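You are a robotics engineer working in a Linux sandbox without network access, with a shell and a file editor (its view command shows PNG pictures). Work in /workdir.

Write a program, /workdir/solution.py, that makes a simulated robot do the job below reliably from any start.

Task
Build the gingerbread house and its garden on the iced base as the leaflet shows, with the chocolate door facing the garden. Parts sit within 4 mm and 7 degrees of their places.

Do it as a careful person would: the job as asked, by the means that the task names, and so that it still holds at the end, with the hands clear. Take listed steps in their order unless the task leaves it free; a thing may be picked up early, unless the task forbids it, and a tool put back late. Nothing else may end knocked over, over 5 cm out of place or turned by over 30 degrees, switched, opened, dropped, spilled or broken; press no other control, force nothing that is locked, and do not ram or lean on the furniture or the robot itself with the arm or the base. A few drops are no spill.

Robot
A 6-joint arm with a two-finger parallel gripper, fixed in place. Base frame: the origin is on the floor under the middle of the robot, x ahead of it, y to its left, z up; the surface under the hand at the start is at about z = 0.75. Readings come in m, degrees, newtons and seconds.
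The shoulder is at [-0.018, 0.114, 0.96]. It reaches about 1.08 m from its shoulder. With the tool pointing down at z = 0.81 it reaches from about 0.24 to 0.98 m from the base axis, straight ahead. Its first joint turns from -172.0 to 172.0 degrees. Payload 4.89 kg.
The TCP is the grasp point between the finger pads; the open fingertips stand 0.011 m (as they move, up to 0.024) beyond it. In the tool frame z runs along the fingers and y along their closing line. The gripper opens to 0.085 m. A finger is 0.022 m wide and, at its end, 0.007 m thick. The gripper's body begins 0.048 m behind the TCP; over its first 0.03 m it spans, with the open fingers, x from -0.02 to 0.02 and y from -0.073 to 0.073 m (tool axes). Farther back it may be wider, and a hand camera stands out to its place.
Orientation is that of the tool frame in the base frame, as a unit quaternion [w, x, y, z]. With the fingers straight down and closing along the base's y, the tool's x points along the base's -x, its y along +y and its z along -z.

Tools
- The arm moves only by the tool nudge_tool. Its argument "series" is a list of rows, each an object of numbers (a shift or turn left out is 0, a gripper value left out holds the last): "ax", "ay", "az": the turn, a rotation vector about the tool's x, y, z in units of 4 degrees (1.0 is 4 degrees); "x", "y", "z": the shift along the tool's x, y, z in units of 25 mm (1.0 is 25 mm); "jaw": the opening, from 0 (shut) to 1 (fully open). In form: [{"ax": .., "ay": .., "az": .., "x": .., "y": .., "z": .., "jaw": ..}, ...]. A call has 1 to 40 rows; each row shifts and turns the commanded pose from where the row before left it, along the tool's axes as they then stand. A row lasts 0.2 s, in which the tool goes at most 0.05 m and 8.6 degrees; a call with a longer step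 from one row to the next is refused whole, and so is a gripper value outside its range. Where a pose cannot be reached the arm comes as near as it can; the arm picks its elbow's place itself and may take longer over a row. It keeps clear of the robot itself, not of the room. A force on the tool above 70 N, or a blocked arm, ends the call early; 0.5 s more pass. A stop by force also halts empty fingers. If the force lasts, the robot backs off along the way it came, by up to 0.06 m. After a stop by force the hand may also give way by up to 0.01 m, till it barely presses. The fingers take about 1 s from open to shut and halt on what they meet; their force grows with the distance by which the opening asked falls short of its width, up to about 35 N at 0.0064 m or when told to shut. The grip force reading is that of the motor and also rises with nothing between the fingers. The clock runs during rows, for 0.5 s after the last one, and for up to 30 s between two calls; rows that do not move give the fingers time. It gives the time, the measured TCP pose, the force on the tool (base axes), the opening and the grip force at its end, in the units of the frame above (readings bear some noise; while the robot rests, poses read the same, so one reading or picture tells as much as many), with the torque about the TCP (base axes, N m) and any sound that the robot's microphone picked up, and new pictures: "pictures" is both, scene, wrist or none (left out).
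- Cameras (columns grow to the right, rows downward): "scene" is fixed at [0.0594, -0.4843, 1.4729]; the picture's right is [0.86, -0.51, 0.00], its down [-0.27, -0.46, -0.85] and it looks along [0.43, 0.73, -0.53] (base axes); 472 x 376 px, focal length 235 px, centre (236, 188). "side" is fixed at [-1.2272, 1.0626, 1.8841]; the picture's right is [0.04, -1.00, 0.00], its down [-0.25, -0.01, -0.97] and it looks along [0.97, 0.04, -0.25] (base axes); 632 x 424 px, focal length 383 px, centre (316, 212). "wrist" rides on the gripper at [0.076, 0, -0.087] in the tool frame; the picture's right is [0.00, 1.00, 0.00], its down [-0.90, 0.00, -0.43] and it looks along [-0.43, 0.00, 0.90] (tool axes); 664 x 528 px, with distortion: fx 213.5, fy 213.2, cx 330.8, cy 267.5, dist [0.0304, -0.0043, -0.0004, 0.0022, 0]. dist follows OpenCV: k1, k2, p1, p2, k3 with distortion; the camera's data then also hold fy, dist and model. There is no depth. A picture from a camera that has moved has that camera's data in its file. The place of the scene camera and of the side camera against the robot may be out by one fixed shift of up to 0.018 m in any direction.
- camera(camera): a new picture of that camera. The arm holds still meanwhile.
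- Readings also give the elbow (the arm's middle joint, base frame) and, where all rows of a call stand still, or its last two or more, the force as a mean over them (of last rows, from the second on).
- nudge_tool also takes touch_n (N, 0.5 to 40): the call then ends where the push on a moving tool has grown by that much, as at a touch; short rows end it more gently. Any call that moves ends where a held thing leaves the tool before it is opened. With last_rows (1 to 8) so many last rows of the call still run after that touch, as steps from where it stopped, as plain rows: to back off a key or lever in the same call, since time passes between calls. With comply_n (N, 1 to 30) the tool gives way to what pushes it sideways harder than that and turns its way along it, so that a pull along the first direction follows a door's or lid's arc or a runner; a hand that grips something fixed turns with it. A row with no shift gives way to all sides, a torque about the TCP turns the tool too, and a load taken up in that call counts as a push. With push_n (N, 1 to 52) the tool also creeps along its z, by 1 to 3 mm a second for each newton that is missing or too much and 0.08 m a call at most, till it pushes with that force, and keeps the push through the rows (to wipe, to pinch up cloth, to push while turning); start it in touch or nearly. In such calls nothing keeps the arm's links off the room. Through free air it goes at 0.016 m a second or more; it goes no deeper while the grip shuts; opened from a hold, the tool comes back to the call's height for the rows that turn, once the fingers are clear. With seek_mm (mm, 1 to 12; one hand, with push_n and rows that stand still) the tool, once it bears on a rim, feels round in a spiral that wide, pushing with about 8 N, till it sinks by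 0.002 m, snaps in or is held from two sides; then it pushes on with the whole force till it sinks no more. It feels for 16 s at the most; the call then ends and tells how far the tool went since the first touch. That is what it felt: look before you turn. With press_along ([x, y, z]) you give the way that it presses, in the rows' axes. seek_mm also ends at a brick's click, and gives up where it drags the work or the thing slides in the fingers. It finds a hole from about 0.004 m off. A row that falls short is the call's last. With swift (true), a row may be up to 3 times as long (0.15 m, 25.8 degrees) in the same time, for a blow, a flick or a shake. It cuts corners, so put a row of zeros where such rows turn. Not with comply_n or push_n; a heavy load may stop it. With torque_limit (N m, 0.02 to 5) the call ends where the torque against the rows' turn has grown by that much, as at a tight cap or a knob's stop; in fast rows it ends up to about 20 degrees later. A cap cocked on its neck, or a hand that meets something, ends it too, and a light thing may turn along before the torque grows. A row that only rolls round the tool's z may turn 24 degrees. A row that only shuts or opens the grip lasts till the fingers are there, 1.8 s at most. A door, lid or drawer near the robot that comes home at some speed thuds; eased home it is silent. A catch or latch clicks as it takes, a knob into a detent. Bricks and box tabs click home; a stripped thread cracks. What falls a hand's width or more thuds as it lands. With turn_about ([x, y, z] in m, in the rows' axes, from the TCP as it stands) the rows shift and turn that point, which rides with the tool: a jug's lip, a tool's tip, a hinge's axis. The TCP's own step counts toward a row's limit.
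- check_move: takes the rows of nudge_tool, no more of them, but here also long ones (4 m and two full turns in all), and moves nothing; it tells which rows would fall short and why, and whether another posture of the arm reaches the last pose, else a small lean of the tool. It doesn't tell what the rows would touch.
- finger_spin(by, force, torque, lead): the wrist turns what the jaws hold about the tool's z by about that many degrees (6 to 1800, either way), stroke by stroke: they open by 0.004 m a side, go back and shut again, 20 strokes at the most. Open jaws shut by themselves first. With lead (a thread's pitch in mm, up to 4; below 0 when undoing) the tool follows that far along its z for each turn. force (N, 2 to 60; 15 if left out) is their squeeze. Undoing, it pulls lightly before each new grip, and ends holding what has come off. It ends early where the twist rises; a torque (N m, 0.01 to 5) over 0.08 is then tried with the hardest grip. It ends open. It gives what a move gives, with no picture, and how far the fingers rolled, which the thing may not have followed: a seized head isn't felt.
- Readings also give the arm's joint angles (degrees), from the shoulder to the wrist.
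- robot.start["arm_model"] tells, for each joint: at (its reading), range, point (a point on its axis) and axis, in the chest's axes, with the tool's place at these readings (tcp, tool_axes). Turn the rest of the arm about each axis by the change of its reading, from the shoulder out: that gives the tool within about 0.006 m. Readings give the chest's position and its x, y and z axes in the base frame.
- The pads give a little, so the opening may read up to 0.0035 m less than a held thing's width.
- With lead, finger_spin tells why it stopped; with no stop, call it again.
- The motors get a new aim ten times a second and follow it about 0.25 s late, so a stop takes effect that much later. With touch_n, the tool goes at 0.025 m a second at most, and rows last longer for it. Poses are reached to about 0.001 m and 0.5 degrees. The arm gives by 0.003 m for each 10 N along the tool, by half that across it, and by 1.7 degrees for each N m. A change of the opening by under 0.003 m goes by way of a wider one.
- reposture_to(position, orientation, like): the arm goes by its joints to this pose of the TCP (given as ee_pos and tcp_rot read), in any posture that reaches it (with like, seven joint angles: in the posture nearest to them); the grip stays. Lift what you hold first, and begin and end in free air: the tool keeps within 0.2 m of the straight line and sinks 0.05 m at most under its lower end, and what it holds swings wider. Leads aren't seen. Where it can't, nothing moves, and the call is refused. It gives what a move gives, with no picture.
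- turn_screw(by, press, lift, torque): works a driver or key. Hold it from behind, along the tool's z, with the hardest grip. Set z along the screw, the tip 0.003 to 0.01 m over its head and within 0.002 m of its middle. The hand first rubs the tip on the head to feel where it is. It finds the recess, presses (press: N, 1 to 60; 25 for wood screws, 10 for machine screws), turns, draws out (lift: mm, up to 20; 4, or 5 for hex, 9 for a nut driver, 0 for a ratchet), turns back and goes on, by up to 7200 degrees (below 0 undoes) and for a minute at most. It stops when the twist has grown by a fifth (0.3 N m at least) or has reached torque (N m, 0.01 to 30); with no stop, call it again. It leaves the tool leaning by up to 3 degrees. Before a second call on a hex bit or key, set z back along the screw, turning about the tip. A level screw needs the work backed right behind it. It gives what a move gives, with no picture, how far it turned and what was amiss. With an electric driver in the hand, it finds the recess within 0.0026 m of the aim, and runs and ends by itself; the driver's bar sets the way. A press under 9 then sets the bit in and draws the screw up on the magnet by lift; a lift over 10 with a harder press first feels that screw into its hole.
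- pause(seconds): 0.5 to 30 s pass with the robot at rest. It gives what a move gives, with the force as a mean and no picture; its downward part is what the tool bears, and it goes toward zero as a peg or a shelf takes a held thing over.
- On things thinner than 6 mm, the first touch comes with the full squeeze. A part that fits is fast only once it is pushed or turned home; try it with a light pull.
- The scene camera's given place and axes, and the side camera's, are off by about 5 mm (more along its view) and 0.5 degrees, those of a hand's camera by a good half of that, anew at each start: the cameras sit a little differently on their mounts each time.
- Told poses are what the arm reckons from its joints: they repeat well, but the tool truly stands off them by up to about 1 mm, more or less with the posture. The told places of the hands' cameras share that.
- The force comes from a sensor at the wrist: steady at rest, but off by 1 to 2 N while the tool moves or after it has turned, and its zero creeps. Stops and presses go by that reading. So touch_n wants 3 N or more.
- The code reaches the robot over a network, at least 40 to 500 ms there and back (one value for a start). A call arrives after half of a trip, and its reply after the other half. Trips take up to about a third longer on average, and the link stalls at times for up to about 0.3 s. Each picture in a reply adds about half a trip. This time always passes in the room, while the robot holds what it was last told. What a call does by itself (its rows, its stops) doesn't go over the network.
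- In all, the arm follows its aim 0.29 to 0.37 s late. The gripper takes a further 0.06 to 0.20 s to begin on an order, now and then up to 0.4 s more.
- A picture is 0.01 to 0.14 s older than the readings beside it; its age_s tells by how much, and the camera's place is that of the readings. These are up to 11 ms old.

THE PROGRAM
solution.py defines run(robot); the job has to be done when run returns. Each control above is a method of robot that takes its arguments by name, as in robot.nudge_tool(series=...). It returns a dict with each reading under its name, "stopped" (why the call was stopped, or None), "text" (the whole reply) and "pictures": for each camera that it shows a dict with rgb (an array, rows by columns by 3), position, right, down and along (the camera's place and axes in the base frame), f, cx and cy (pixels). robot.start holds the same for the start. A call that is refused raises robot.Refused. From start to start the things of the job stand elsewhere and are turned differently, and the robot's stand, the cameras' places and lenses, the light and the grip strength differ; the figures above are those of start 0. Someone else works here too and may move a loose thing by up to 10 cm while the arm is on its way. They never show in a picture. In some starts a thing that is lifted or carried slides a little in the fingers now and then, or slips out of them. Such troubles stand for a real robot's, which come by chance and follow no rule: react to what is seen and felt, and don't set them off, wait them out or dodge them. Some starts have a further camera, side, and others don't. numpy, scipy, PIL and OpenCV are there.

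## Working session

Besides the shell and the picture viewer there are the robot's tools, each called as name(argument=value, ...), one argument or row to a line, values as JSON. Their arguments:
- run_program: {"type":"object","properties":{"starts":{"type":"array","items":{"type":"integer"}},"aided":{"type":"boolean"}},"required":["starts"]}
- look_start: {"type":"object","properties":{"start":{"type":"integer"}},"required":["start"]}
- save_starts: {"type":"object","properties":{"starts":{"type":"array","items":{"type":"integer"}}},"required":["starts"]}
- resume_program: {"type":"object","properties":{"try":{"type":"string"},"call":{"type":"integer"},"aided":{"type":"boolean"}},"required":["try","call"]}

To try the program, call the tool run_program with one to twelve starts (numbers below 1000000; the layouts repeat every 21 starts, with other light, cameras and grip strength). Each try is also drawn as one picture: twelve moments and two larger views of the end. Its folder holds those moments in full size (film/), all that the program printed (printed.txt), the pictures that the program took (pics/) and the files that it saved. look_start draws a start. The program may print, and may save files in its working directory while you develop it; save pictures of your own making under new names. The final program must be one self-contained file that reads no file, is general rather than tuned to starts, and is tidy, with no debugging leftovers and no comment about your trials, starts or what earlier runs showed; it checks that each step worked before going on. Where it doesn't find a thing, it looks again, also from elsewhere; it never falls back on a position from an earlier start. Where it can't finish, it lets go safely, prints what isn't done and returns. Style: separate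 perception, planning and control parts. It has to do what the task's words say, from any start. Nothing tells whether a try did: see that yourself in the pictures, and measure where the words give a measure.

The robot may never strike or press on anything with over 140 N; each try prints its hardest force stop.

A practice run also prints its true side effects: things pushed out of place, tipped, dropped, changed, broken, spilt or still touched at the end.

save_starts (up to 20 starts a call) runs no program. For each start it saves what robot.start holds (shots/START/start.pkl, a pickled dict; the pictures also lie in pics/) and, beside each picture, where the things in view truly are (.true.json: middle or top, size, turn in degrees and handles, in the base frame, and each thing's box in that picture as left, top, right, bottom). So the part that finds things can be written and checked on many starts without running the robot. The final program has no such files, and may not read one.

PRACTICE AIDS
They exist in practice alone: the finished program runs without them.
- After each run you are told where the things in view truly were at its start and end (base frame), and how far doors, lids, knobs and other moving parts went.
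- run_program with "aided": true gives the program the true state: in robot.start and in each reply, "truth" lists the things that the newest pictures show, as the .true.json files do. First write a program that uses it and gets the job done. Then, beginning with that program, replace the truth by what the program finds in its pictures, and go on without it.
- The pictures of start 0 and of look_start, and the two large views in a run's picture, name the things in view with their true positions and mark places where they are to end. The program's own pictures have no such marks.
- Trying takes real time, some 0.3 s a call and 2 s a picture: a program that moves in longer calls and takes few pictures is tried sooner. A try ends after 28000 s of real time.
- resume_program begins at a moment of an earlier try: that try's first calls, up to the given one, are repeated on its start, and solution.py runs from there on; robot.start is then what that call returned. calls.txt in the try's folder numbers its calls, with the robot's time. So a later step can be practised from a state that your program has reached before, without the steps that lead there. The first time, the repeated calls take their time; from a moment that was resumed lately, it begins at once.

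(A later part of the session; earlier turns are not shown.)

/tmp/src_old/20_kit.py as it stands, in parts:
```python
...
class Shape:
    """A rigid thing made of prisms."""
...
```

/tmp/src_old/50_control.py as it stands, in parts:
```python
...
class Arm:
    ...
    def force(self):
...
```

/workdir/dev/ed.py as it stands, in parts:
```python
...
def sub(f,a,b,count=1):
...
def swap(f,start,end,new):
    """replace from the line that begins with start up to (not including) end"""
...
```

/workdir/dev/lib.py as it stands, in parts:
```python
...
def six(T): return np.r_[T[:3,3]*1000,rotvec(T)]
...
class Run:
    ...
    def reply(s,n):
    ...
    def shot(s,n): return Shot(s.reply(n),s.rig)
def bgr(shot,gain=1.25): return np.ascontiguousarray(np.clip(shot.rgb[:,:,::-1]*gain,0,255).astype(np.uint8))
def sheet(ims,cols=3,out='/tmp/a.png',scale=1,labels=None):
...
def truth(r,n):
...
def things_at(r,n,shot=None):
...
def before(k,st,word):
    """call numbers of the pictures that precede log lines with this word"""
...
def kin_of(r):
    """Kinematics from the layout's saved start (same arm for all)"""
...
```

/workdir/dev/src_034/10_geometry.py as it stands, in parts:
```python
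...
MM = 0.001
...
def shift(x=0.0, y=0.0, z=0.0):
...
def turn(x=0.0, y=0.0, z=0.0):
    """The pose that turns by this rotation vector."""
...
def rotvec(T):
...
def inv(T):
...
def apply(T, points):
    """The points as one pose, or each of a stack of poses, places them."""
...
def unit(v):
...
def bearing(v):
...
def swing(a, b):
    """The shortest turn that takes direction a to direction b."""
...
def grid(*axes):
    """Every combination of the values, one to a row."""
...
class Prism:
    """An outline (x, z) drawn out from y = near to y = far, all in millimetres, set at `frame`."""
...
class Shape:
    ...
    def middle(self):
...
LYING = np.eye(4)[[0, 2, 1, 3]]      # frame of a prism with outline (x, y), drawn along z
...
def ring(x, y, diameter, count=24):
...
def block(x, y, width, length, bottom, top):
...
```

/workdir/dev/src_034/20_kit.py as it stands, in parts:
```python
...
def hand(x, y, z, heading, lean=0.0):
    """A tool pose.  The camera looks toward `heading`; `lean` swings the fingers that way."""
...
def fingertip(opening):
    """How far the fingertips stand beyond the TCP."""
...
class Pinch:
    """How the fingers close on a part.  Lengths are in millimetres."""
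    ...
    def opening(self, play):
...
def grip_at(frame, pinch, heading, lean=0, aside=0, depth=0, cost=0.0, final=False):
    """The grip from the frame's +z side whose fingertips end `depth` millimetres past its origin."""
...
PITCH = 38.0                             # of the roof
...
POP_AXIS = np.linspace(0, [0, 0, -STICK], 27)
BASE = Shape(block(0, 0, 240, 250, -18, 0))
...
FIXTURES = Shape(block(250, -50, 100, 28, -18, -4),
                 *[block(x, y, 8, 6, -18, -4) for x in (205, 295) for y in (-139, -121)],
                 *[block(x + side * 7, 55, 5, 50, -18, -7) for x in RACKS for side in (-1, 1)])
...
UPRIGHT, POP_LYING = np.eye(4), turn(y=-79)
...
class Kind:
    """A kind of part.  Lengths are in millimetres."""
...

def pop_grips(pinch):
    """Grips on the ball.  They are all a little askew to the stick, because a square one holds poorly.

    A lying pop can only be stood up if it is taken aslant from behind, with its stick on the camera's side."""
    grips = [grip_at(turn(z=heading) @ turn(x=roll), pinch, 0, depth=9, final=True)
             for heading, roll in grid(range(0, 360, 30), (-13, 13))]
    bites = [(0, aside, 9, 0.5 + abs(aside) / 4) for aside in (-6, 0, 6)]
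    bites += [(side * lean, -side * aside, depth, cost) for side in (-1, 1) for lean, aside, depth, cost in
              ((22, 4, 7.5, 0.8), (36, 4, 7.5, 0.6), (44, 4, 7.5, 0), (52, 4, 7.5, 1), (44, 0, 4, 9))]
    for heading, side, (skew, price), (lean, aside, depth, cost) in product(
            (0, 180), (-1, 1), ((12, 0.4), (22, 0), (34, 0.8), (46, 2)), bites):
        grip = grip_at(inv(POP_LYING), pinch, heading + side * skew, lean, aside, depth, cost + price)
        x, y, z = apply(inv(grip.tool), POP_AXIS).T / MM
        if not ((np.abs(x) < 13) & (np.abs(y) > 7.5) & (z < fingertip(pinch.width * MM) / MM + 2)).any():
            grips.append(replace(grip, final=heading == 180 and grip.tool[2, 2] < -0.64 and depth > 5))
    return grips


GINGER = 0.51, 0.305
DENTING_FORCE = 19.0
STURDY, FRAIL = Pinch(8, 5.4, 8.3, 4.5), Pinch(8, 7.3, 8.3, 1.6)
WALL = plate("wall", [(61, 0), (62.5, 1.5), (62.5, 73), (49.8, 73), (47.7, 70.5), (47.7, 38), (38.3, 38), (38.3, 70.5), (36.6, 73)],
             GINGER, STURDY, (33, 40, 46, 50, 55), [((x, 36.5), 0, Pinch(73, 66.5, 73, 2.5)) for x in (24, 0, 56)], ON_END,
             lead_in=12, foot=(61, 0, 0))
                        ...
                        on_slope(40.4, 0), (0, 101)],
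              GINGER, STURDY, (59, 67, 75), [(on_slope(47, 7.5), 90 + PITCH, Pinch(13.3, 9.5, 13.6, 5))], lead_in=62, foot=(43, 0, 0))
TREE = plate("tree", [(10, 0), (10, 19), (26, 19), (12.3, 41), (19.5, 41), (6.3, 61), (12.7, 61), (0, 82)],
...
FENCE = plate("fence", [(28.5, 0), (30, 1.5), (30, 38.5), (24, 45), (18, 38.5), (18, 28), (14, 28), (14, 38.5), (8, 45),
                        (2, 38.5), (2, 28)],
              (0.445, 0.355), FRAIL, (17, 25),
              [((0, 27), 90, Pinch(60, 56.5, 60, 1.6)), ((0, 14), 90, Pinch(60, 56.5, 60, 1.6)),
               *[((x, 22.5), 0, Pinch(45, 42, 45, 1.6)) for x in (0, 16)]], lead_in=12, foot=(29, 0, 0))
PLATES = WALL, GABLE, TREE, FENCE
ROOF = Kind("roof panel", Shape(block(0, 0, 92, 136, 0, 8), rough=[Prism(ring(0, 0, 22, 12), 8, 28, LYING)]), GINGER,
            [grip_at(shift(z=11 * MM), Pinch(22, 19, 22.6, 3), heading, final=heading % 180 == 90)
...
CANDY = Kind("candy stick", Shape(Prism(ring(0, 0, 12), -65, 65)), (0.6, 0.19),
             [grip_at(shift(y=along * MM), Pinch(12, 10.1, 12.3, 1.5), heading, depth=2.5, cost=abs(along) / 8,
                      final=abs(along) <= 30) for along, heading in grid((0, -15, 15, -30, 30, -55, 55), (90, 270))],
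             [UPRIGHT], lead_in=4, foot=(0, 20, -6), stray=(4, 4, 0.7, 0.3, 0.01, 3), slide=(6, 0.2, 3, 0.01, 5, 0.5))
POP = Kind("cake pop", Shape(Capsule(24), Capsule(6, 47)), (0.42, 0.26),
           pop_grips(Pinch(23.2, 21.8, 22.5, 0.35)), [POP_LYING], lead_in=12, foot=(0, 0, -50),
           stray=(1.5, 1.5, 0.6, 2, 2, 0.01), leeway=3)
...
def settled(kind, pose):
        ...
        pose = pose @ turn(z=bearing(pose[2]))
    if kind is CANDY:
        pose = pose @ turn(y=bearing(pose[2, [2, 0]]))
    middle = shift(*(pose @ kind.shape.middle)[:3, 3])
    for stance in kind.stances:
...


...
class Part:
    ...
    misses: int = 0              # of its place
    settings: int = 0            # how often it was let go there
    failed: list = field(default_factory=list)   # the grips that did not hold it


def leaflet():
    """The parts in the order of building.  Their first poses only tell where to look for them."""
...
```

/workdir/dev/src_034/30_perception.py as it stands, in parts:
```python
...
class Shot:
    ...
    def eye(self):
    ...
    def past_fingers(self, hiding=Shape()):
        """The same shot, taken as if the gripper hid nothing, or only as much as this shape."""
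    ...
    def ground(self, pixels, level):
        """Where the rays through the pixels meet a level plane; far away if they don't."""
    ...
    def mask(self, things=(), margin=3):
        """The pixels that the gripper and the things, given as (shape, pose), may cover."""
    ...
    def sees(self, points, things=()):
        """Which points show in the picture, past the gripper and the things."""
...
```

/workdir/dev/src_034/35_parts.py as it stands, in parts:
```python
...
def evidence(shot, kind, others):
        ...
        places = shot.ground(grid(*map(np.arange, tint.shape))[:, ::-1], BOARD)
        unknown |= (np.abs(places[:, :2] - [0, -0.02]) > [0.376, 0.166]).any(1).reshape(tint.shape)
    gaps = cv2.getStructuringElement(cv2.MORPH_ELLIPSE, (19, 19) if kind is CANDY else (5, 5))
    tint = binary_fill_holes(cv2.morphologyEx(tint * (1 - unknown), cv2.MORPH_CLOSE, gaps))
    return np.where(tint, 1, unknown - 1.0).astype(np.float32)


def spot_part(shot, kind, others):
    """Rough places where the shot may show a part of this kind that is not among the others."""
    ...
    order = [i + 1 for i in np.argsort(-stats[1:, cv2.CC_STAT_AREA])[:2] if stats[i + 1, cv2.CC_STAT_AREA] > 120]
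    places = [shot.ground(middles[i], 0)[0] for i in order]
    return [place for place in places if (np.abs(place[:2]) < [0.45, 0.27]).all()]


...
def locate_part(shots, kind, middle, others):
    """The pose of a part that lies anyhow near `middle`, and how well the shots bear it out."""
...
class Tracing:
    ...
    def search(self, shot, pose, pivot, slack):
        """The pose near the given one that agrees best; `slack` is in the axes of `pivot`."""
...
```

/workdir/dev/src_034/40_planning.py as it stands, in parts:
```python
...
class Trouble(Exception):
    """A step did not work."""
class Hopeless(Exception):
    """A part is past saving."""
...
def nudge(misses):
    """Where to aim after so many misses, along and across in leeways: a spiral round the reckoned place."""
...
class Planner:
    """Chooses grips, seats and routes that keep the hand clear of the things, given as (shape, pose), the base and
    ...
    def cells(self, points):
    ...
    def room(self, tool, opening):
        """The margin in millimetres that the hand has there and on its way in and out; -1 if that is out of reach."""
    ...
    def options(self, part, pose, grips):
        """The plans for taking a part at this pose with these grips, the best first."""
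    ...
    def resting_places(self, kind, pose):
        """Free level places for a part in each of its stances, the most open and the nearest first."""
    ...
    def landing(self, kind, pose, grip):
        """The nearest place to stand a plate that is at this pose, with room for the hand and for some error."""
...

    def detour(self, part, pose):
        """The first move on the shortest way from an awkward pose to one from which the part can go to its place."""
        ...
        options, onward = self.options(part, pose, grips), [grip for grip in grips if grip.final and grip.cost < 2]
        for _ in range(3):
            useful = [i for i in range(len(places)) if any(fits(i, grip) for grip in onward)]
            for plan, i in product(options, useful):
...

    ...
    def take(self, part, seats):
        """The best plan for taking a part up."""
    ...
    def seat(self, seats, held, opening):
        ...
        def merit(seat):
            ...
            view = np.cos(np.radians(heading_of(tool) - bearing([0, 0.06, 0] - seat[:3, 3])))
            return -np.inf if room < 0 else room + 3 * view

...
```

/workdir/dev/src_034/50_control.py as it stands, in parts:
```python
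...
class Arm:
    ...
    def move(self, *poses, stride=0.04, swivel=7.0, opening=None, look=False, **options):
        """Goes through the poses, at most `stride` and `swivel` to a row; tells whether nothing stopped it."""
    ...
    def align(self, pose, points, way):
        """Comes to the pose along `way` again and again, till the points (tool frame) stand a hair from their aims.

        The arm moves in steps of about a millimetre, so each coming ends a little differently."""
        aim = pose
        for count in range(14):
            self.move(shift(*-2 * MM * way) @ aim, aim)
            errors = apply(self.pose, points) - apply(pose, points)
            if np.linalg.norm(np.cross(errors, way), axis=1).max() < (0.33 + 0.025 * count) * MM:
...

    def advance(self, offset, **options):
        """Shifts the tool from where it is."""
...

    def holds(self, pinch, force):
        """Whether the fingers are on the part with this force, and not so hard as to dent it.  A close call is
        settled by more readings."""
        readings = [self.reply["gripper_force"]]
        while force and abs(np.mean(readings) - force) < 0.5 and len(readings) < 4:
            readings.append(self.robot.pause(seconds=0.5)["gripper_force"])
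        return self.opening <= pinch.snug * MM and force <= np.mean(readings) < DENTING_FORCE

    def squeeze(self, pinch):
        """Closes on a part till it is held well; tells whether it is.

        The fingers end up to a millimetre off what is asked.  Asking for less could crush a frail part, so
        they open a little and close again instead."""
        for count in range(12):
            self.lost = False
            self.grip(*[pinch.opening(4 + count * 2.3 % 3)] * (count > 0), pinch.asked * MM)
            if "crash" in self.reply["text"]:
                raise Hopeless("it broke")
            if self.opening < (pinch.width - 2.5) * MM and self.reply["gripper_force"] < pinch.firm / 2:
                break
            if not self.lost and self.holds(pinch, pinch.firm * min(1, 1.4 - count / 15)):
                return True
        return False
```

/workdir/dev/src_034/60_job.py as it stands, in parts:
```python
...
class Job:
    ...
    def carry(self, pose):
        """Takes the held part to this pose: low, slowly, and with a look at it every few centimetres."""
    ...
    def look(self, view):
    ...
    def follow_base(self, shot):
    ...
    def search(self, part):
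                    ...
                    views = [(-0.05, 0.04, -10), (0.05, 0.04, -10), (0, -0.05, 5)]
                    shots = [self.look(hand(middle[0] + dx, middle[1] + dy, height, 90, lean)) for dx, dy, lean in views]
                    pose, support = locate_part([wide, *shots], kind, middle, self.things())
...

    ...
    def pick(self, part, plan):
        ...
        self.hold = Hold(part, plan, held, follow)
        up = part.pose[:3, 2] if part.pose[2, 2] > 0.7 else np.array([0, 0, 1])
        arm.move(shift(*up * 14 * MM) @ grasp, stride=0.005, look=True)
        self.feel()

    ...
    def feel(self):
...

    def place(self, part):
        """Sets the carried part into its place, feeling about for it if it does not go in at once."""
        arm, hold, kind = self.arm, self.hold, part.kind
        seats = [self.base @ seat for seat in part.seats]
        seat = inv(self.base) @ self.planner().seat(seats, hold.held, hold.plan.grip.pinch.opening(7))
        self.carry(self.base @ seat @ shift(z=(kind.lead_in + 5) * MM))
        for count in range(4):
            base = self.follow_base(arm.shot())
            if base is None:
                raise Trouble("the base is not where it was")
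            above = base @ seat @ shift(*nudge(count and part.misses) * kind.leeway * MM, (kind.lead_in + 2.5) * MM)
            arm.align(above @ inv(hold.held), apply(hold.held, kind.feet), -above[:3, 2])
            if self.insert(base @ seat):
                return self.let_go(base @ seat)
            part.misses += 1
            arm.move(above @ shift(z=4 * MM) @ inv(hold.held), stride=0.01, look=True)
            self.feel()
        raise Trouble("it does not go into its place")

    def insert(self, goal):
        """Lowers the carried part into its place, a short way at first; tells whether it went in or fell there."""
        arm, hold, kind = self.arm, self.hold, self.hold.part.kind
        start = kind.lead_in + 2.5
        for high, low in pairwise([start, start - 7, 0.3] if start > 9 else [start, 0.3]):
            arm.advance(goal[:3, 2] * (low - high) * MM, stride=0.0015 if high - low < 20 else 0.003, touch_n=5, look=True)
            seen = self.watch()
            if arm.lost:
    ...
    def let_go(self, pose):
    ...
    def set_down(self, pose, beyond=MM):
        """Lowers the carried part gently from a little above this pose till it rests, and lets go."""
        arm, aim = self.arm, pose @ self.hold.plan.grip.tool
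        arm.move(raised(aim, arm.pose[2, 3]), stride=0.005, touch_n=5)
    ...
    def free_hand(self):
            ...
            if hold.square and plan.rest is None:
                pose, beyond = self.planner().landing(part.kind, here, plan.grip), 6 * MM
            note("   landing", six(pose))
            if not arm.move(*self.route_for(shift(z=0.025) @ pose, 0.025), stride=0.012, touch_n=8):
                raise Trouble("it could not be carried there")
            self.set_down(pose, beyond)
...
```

```bash
cd /workdir/dev; cat > /tmp/t.py <<'E'
from ed import *
sub('20_kit.py','''DENTING_FORCE = 19.0
STURDY, FRAIL = Pinch(8, 5.4, 8.3, 4.5), Pinch(8, 7.3, 8.3, 1.6)
''','''HEAVY, LIGHT = Pinch(8, 7.3, 8.3, 2.6), Pinch(8, 7.3, 8.3, 1.6)
''')
sub('20_kit.py','STURDY','HEAVY',0); sub('20_kit.py','FRAIL','LIGHT',0)
swap('20_kit.py','def pop_grips(pinch):','GINGER =','''def pop_grips(pinch):
    """Grips on the ball.  They are all a little askew to the stick, because a square one holds poorly.

    A lying pop can only be stood up if it is taken aslant from behind, with its stick on the camera's side.  A
    standing one is taken in the same way from any side, which keeps the hand off the house and the trees."""
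    bites = [(0, aside, 9, 0.5 + abs(aside) / 4) for aside in (-6, 0, 6)]
    bites += [(side * lean, -side * aside, depth, cost) for side in (-1, 1) for lean, aside, depth, cost in
              ((22, 4, 7.5, 0.8), (36, 4, 7.5, 0.6), (44, 4, 7.5, 0), (52, 4, 7.5, 1), (44, 0, 4, 9))]
    grips = []
    for heading, side, (skew, price), (lean, aside, depth, cost) in product(
            (0, 180), (-1, 1), ((12, 0.4), (22, 0), (34, 0.8), (46, 2)), bites):
        grip = grip_at(inv(POP_LYING), pinch, heading + side * skew, lean, aside, depth, cost + price)
        x, y, z = apply(inv(grip.tool), POP_AXIS).T / MM
        if not ((np.abs(x) < 13) & (np.abs(y) > 7.5) & (z < fingertip(pinch.width * MM) / MM + 2)).any():
            grips.append(replace(grip, final=heading == 180 and grip.tool[2, 2] < -0.64 and depth > 5))
    return grips + [replace(grip, tool=turn(z=spin) @ grip.tool, cost=grip.cost + 1)
                    for grip in grips if grip.final and grip.cost in (0, 1) for spin in range(15, 360, 15)]


''')
swap('50_control.py','    def holds(self','\0' if 0 else None,'''    def holds(self, pinch, force):
        """Whether the fingers are on the part with this force.  A close call is settled by more readings."""
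        readings = [self.reply["gripper_force"]]
        while force and abs(np.mean(readings) - force) < 0.5 and len(readings) < 4:
            readings.append(self.robot.pause(seconds=0.5)["gripper_force"])
        return self.opening <= pinch.snug * MM and np.mean(readings) >= force

    def squeeze(self, pinch):
        """Closes on a part till it is held well; tells whether it is.

        The fingers end up to a millimetre off what is asked.  Asking for less could crush the part, so they open
        a little and close again instead; less is only asked where they have met nothing."""
        asked = pinch.asked
        for count in range(18):
            self.lost = False
            self.grip(*[pinch.opening(4 + count * 2.3 % 3)] * (count > 0), asked * MM)
            if "crash" in self.reply["text"]:
                raise Hopeless("it broke")
            if not self.lost and self.holds(pinch, pinch.firm * np.clip(1.4 - count / 15, 0.6, 1)):
                return True
            if self.opening < (asked + 0.25) * MM and self.reply["gripper_force"] < pinch.firm / 2:
                asked -= 0.3
                if self.opening < (pinch.width - 2.5) * MM:
                    break
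        return False
''')
sub('50_control.py','''        aim = pose
        for count in range(14):
            self.move(shift(*-2 * MM * way) @ aim, aim)
''','''        aim, free = pose, np.array(self.reply["wrist_force"])
        for count in range(14):
            self.move(shift(*-2 * MM * way) @ aim, aim)
            if np.linalg.norm(self.reply["wrist_force"] - free) > 4:
                self.advance(-10 * MM * way)
                raise Trouble("the hand has met something")
''')
E
python3 - < /tmp/t.py; cat > /tmp/t.py <<'E'
from lib import *
import glob,re
print(len(POP.grips),sum(g.final for g in POP.grips))
out=[]
for d in sorted(glob.glob('/workdir/runs/03[0-4]_start*')):
    F=[];start=None
    for l in open(d+'/log.txt'):
        if l.startswith('  #'):
            f=np.array(json.loads(re.search(r'F(\[[^\]]*\])',l)[1])); F.append((l.split()[0],f))
        if l.startswith('   align'):
            k=int(l.split()[1])+1; f0=F[-k-1][1]; out.append((max(np.linalg.norm(f-f0) for _,f in F[-k:]),d[-12:],F[-1][0]))
out.sort(reverse=True); print(len(out),[(round(float(a),1),b,c) for a,b,c in out[:8]])
E
python3 - < /tmp/t.py; cat exp_drop.py
```

```text
286 154
296 [(18.3, '034_start206', '#335'), (1.7, '033_start103', '#27'), (1.7, '032_start116', '#352'), (1.7, '030_start113', '#248'), (1.7, '030_start115', '#318'), (1.7, '034_start209', '#116'), (1.6, '030_start115', '#241'), (1.6, '032_start112', '#38')]

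_ONLY, _DROP = __ONLY__, __DROP__
def run(robot):
    job = Job(robot); arm = job.arm
    rng = np.random.default_rng(int(np.asarray(robot.start['pictures']['wrist']['rgb'], np.int64).sum()))
    todo = {int(rng.choice(g)) for g in _DROP}; carry = job.carry
    def faulty(pose):
        hold = job.hold
        if job.parts.index(hold.part) in todo and hold.plan.rest is None:
            todo.discard(job.parts.index(hold.part))
            route = job.route_for(pose, 4.5 * MM)
            k = int(rng.integers(len(route) * 45 // 100, len(route) - 2))
            arm.move(*route[:k], stride=0.02)
            note("DROPPED at", k, "of", len(route), six(arm.pose @ hold.held))
            arm.move(*route[k:k + 2], stride=0.004, opening=hold.plan.grip.pinch.opening(3.2), look=True)
            arm.lost = True; raise Trouble("dropped")
        return carry(pose)
    job.carry = faulty
    job.find_base()
    for part in job.parts:
        if part.missing: job.search(part)
    for i in _ONLY:
        part = job.parts[i]; note("=====", part.kind.name)
        try: job.install(part)
        except (Trouble, Hopeless) as e:
            note("FAILED", e); print("failed", i, e)
            if job.hold: job.free_hand()
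            if i < 6: break
    job.look(hand(0, -0.1, 0.17, 90, 10))
```

```bash
cd /workdir/dev; cat > /tmp/t.py <<'E'
from lib import *
import lib
for st in (101,104,103,105):
    r=Run(33,st); n=max(r.pics)
    print(st,[x for x in truth(r,n) if 'candy' in x[0] or 'roof' in x[0]])
    print([l.strip()[:110] for l in open(r.dir+'/log.txt') if l.startswith(('search candy','search roof','DROPPED'))][-5:])
a=Run(33,101); b=Run(33,104); c=Run(33,105); print(a.pics[-9:],b.pics[-30:],c.pics[-7:])
sheet([bgr(r.shot(n))[:440] for r,n in ((a,a.pics[-1]),(a,a.pics[-2]),(b,b.pics[-1]),(b,206),(c,c.pics[-1]),(c,c.pics[-3]))],3,scale=0.75)
E
python3 - < /tmp/t.py | cut -c1-600
```

```text
101 [('roof panel', array([ 46.10,  39.20,  82.80]), -180, 38), ('roof panel', array([-46.50,  39.80,  82.80]), -180, 38), ('candy stick', array([ 34.80,  16.60,  90.80]), 39, 95)]
['DROPPED at 36 of 47 [ 54.52 -56.72  92.47  -2.94  29.82   1.13]', 'search roof panel [ 57.96 -58.94   0.00] [ 52.24 -57.79  45.89  14.64 -50.68 165.26] 0.941', 'DROPPED at 42 of 49 [ 32.86  17.99 117.65   0.08  -0.32 168.34]', 'search candy stick [ 49.24 -38.74   0.00] [  43.50   12.28   39.54    2.86   74.80  159.33] 0.548', 'search candy stick [-46.43 -65.99   0.00] [-5.89 -0.11 20.37  3.37  2.76 78.72] 0.604']
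104 [('roof panel', array([ 46.90,  40.40,  84.00]), -180, 38), ('roof panel', array([-45.70,  39.60,  84.00]), -180, 38), ('candy stick', array([ 34.20,  26.20,  94.00]), 1, 93)]
['DROPPED at 45 of 49 [  15.32   28.21  119.14    0.23    0.07  174.56]', 'search candy stick [ 59.70 -43.00   0.00] [ 40.15 -13.38  44.73  12.88  98.46 135.46] 0.445', 'search candy stick [-55.87 -68.10   0.00] [ -21.95  -24.36   64.53    2.62 -101.89 -145.43] 0.042', 'search candy stick [ 59.11 -42.37   0.00] [ 44.64  -7.59  34.51 -68.31  13.70 -19.83] 0.554', 'search candy stick [-56.29 -68.42   0.00] [-25.25 -12.71  50.48 -58.41  -4.00   7.14] 0.053']
103 [('roof panel', array([ 46.30,  40.60,  83.50]), -180, 38), ('roof panel', array([-46.30,  39.90,  83.50]), -180, 38), ('candy stick', array([ -0.40,  39.20, 108.50]), -180, 90)]
['DROPPED at 30 of 47 [ 42.98 -99.26  79.48  -5.62  24.21   1.18]', 'search roof panel [  36.30 -110.01    0.00] [ 36.23 -98.39   0.00   0.00   0.00   1.79] 0.956', 'DROPPED at 35 of 48 [ 65.14  -4.77  99.72  -0.39  -0.52 156.67]', 'search candy stick [136.70 -61.79   0.00] [154.28 -77.64 -56.71 -57.27  42.52 -64.19] 0.479', 'search candy stick [143.02 -34.93   0.00] [149.05 -29.49 -12.00   0.00  -0.00 166.06] 0.85']
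105 [('roof panel', array([  26.00, -119.20,   14.20]), -178, 0), ('roof panel', array([-319.80, -110.60,   -3.80]), -180, 0), ('candy stick', array([ 250.10, -129.50,   -5.80]), 90, 90)]
['DROPPED at 22 of 50 [-182.25   56.42   -2.30   -0.10    0.22   50.71]', 'DROPPED at 26 of 47 [  28.68 -119.35   27.23   -4.82   20.88    1.81]', 'search roof panel [  25.92 -131.89    0.00] [  25.80 -119.97    8.51  179.90    3.11    0.43] 0.96']
[190, 191, 192, 193, 194, 195, 196, 197, 198] [206, 207, 208, 209, 210, 211, 212, 213, 214, 215, 216, 217, 218, 219, 220, 221, 222, 223, 224, 225, 226, 227, 228, 229, 230, 231, 232, 233, 234, 235] [190, 191, 192, 193, 194, 195, 196]
```

View /tmp/a.png

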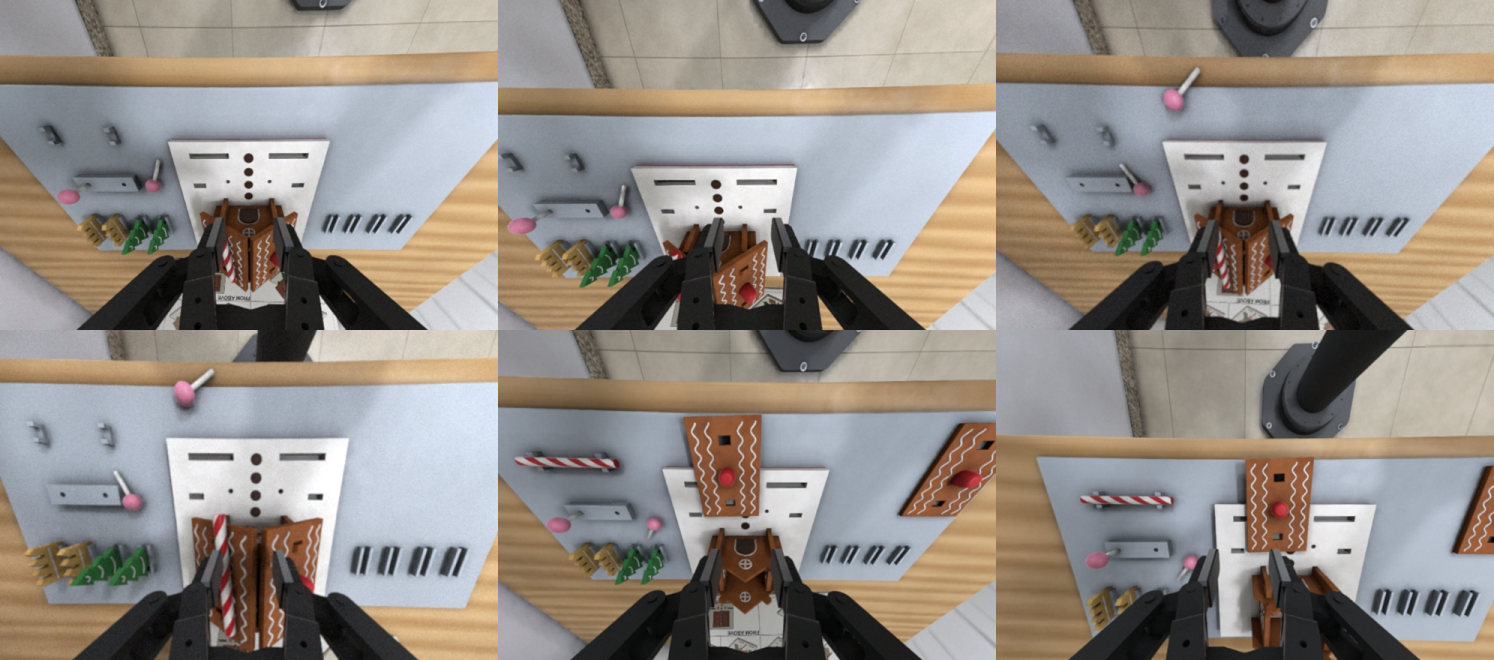

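```bash
cd /workdir/dev; cat > /tmp/t.py <<'E'
from ed import *
# kit
sub('20_kit.py','''HEAVY, LIGHT = Pinch(8, 7.3, 8.3, 2.6), Pinch(8, 7.3, 8.3, 1.6)
''','''HEAVY, LIGHT, LUG = Pinch(8, 7.3, 8.3, 2.6), Pinch(8, 7.3, 8.3, 1.6), Pinch(13.3, 9.5, 13.6, 5)
''')
sub('20_kit.py','90 + PITCH, Pinch(13.3, 9.5, 13.6, 5))]','90 + PITCH, LUG)]')
sub('20_kit.py','''final=abs(along) <= 30) for along, heading in grid((0, -15, 15, -30, 30, -55, 55), (90, 270))],''',
'''final=abs(along) <= 35) for along, heading in grid(np.arange(-56, 57, 7), (90, 270))],''')
sub('20_kit.py','''    if kind is CANDY:
        pose = pose @ turn(y=bearing(pose[2, [2, 0]]))
''','''    if kind is CANDY:        # it is round, so its z is free to point away from what it lies on
        on_roof = 0.05 < pose[2, 3] < 0.104 and abs(pose[2, 1]) < 0.4
        away = turn(y=np.sign(pose[0, 3]) * PITCH * on_roof)[:3, 2] @ pose[:3, :3]
        pose = pose @ turn(y=bearing(away[[2, 0]]))
    if kind is ROOF and pose[2, 2] < 0:      # its outline does not tell which side the knob is on
        pose = pose @ shift(z=8 * MM) @ turn(x=180)
''')
sub('20_kit.py','''    settings: int = 0 ''','''    bias: np.ndarray = field(default_factory=lambda: np.zeros(3))    # what they have taught about where to aim
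    settings: int = 0 ''')
sub('20_kit.py','''ROOF = Kind("roof panel", Shape(block(0, 0, 92, 136, 0, 8), rough=[Prism(ring(0, 0, 22, 12), 8, 28, LYING)]), GINGER,''',
'''KNOB = Shape(Prism(ring(0, 0, 22, 12), 8, 28, LYING))
ROOF = Kind("roof panel", Shape(block(0, 0, 92, 136, 0, 8), rough=KNOB.solids), GINGER,''')
# perception
sub('35_parts.py','''        unknown |= (np.abs(places[:, :2] - [0, -0.02]) > [0.376, 0.166]).any(1).reshape(tint.shape)
    gaps =''','''        unknown |= (np.abs(places[:, :2] - [0, -0.02]) > [0.376, 0.166]).any(1).reshape(tint.shape)
    explained = unknown
    if kind is CANDY:        # it may lie on the roof, where only the knobs have its colour
        explained = shot.mask([(KNOB if shape is ROOF.shape else shape, pose) for shape, pose in others
                               if shape in (ROOF.shape, POP.shape)], 3)
    gaps =''')
sub('35_parts.py','tint * (1 - unknown), cv2.MORPH_CLOSE','tint * (1 - explained), cv2.MORPH_CLOSE')
sub('35_parts.py','''    places = [shot.ground(middles[i], 0)[0] for i in order]
''','''    sights = [np.vstack([shot.ground(middles[i], level) for level in np.arange(MM, 0.12, 5 * MM)]) for i in order]
    places = [sight[shot.past_fingers().sees(sight, others).argmax()] for sight in sights]
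''')
# planning
sub('40_planning.py','''    def detour(self, part, pose):''','''    def bed(self, pose, grip):
        """An open place to lay down a pop that is at this pose."""
        for place, spin in product(self.resting_places(POP, pose), range(0, 360, 15)):
            if self.room(place @ turn(z=spin) @ grip.tool, grip.pinch.opening(12)) >= 7:
                return place @ turn(z=spin)
        raise Trouble("there is no room to lay it down")

    def lift(self, kind, pose, grip):
        """Tool poses that take a gripped part off its resting place.

        A lying gable would swing down from its lug, so it is tipped up with its foot on the ground, as far as the
        hand has room."""
        if grip.pinch is not LUG:
            return [shift(*(pose[:3, 2] if pose[2, 2] > 0.7 else np.array([0, 0, 1])) * 14 * MM) @ pose @ grip.tool]
        hinge, tools = shift(*apply(pose, [0, np.sign(pose[2, 1]) * 4 * MM, 0])), []
        for angles in np.linspace(0, rotvec(swing(pose[:3, 2], [0, 0, 1])), 13)[1:]:
            tipped = hinge @ turn(*angles) @ inv(hinge) @ pose
            points = apply(tipped, kind.shape.skin)
            tool = shift(z=(self.floor[self.cells(points)] - points[:, 2]).max() + 1.5 * MM) @ tipped @ grip.tool
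            if tools and self.room(tool, LUG.opening(0)) < 1:
                break
            tools.append(tool)
        return tools

    def detour(self, part, pose):''')
sub('40_planning.py','''        for _ in range(3):
            useful =''','''        for plan in options:
            if plan.grip.pinch is LUG:
                plan.cost += 3 * max(0, 9 - len(self.lift(part.kind, pose, plan.grip)))
        options.sort(key=lambda plan: plan.cost)
        for _ in range(3):
            useful =''')
sub('40_planning.py','''return -np.inf if room < 0 else room + 3 * view''','''return -np.inf if room < 0 else (room or -10) + 3 * view''')
# job
sub('60_job.py','''        up = part.pose[:3, 2] if part.pose[2, 2] > 0.7 else np.array([0, 0, 1])
        arm.move(shift(*up * 14 * MM) @ grasp, stride=0.005, look=True)
''','''        arm.move(*self.planner().lift(kind, part.pose, plan.grip), stride=0.005, swivel=3, touch_n=10, look=True)
''')
sub('60_job.py','''shots = [self.look(hand(middle[0] + dx, middle[1] + dy, height, 90, lean)) for dx, dy, lean in views]''',
'''shots = [self.look(hand(*middle + [dx, dy, height - middle[2] / 2], 90, lean)) for dx, dy, lean in views]''')
swap('60_job.py','    def place(self, part):','    def insert(self','''    def place(self, part):
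        """Sets the carried part into its place, feeling about for it if it does not go in at once."""
        arm, hold, kind, planner = self.arm, self.hold, part.kind, self.planner()
        opening = hold.plan.grip.pinch.opening(7)
        seat = inv(self.base) @ planner.seat([self.base @ seat for seat in part.seats], hold.held, opening)
        self.carry(self.base @ seat @ shift(z=(kind.lead_in + 5) * MM))
        for count in range(4):
            base = self.follow_base(arm.shot())
            if base is None:
                raise Trouble("the base is not where it was")
            goal = base @ seat
            if planner.room(goal @ inv(hold.held), opening) == 0 < planner.room(goal @ hold.plan.grip.tool, opening):
                raise Trouble("it has moved in the fingers, and the hand would hit something")
            above = shift(*part.bias) @ goal @ shift(*nudge(count and part.misses) * kind.leeway * MM, (kind.lead_in + 2.5) * MM)
            arm.align(above @ inv(hold.held), apply(hold.held, kind.feet), -above[:3, 2])
            if self.insert(goal):
                return self.let_go(goal)
            part.misses += 1
            low, high = sorted(apply(arm.pose @ hold.held, kind.feet), key=lambda foot: foot[2])
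            if kind in (WALL, FENCE) and high[2] - low[2] > 2 * MM:      # one end has caught on the slot's end
                part.bias = np.clip(part.bias + unit((low - high) * [1, 1, 0]) * 0.5 * MM, -MM, MM)
            arm.advance(above[:3, 2] * (4 * MM - (inv(above) @ arm.pose @ hold.held)[2, 3]), stride=0.01, look=True)
            self.feel()
        raise Trouble("it does not go into its place")

''')
sub('60_job.py','arm, aim = self.arm, pose @ self.hold.plan.grip.tool','arm, aim = self.arm, pose @ inv(self.hold.held)')
sub('60_job.py','''                pose, beyond = self.planner().landing(part.kind, here, plan.grip), 6 * MM
''','''                pose, beyond = self.planner().landing(part.kind, here, plan.grip), 6 * MM
            elif part.kind is POP and plan.rest is None:
                pose = self.planner().bed(here, plan.grip)
''')
E
python3 - < /tmp/t.py; cat > /tmp/t.py <<'E'
from lib import *
import lib; lib.note=lambda *a:0
kin=kin_of(None)
for st,ns in ((101,[186,187,188,189,190]),(104,[204,205,206,207,208]),(103,[186,187,188,189,190])):
    r=Run(33,st); b=before(33,st,'search candy')[0]; ns=[n for n in r.pics if n<=b][-4:]
    oth=[(BASE,np.eye(4)),(FIXTURES,np.eye(4))]+things_at(r,b); shots=[r.shot(n) for n in ns]
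    ms=spot_part(shots[0],CANDY,oth); print(st,ns,np.array(ms)*1000,[x[1] for x in truth(r,b) if 'candy' in x[0]])
    pose,s=locate_part(shots,CANDY,ms[0],oth); print(six(pose),s,pose[:3,2])
    part=leaflet()[6]; part.pose=pose; P=Planner(kin,r.kit,oth)
    try: pl=P.take(part,part.seats); print(pl.grip.tool[1,3],pl.cost,pl.opening,pl.rest is None,[(round(p.grip.tool[1,3]*1000),round(p.cost)) for p in P.options(part,pose,CANDY.grips)])
    except Hopeless as e: print(e)
E
python3 - < /tmp/t.py
```

```text
101 [189, 190, 191, 192] [[38.69 -9.71 81.00]
 [27.59 66.29 91.00]] [array([ 34.80,  16.60,  90.80])]
[ 35.54  -5.19 100.92  65.42  16.71  25.30] 0.4779116465863454 [ 0.44 -0.81  0.39]
there is no room to grip it
104 [205, 206, 207, 208] [[ 36.79  -3.62  86.00]
 [ 61.45 -37.28   1.00]] [array([ 34.20,  26.20,  94.00])]
[ 33.55  26.11  92.62   1.75  37.98   4.84] 0.8119122257053292 [ 0.62 -0.00  0.79]
-0.014000000000000004 23.416940915678655 0.024 True [(-56, 11), (-56, 13), (-56, 14), (-56, 15), (-56, 16), (-49, 17), (-56, 18), (-14, 18), (-49, 19), (-14, 20), (-49, 20), (-49, 21), (-49, 22), (-49, 24)]
103 [187, 188, 189, 190] [[136.37 -61.64   1.00]
 [142.61 -35.01   1.00]] [array([149.50, -28.70, -11.50])]
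[150.30 -79.38 -42.44  46.83  65.40  93.16] 0.525 [ 0.89  0.30  0.34]
there is no room to grip it
```

```bash
cd /workdir; ls; wc -l src/*; cat dev/build.sh; cat dev/drop.sh; cat dev/brief.sh
```

```text
__pycache__
dev
log.txt
pics
runs
shots
solution.py
src
start0
   253 src/10_geometry.py
   263 src/20_kit.py
   270 src/30_perception.py
   347 src/35_parts.py
   311 src/40_planning.py
   105 src/50_control.py
   389 src/60_job.py
    43 src/90_debug.py
  1981 total
#!/bin/bash
# build.sh            debug build;  build.sh final;  build.sh exp FILE (FILE redefines run)
cd /workdir/src
if [ "$1" = final ]; then cat [1-8]*.py | grep -v '^ *note(' > ../solution.py
elif [ "$1" = exp ]; then cat [1-8]*.py $2 9*.py > ../solution.py
else cat [1-9]*.py > ../solution.py; fi
python3 -m py_compile ../solution.py
#!/bin/bash
sed "s/__ONLY__/$1/; s/__DROP__/$2/" /workdir/dev/exp_drop.py > /tmp/exp.py; /workdir/dev/build.sh exp /tmp/exp.py
#!/bin/bash
# brief.sh RUN [START]: one line a part, with troubles
for d in /workdir/runs/$(printf %03d $1)_start${2:-*}; do echo "## $d"; python3 - $d <<'P'
import sys,re
n=0; cur=''
for l in open(sys.argv[1]+'/log.txt'):
    l=l.rstrip()
    if l.startswith('  #'):
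        n=int(l.split()[0][1:])
        if 'left the tool' in l: cur+=f' L#{n}'
        if 'crash' in l: cur+=f' CRASH#{n}'
        if 'thud' in l: cur+=f' THUD#{n}'
    elif l.startswith('====='): print(cur); cur=l[6:]+f'#{n+1}:'
    elif l.startswith('fit'): cur+=' fit(%s,g%s%s)'%(re.search(r'\] ([\d.]+) grip',l)[1][:4],re.search(r'grip (\d+)',l)[1],'' if l.endswith('None') else 'D')
    elif l.startswith('   align'): cur+=' a'+l.split()[1]
    elif l.startswith('trouble') or l.startswith('TROUBLE'): cur+=f' [#{n} {l.split(" ",1)[1][:36]}]'
    elif l.startswith('search'): cur+=' search(%s)'%l.split()[-1][:4]
    elif l.startswith('door'): cur+=' door(%s)'%l.split()[-1][:4]
    elif l.startswith('   landing'): cur+=' land'
    elif l.startswith('   inspect'): cur+=' i'+l.split()[-1][:4]
    elif l.startswith('real time'): cur+=' | '+l[:32]
    elif l.startswith('Traceback'): cur+=' TRACEBACK'
print(cur)
P
done
```

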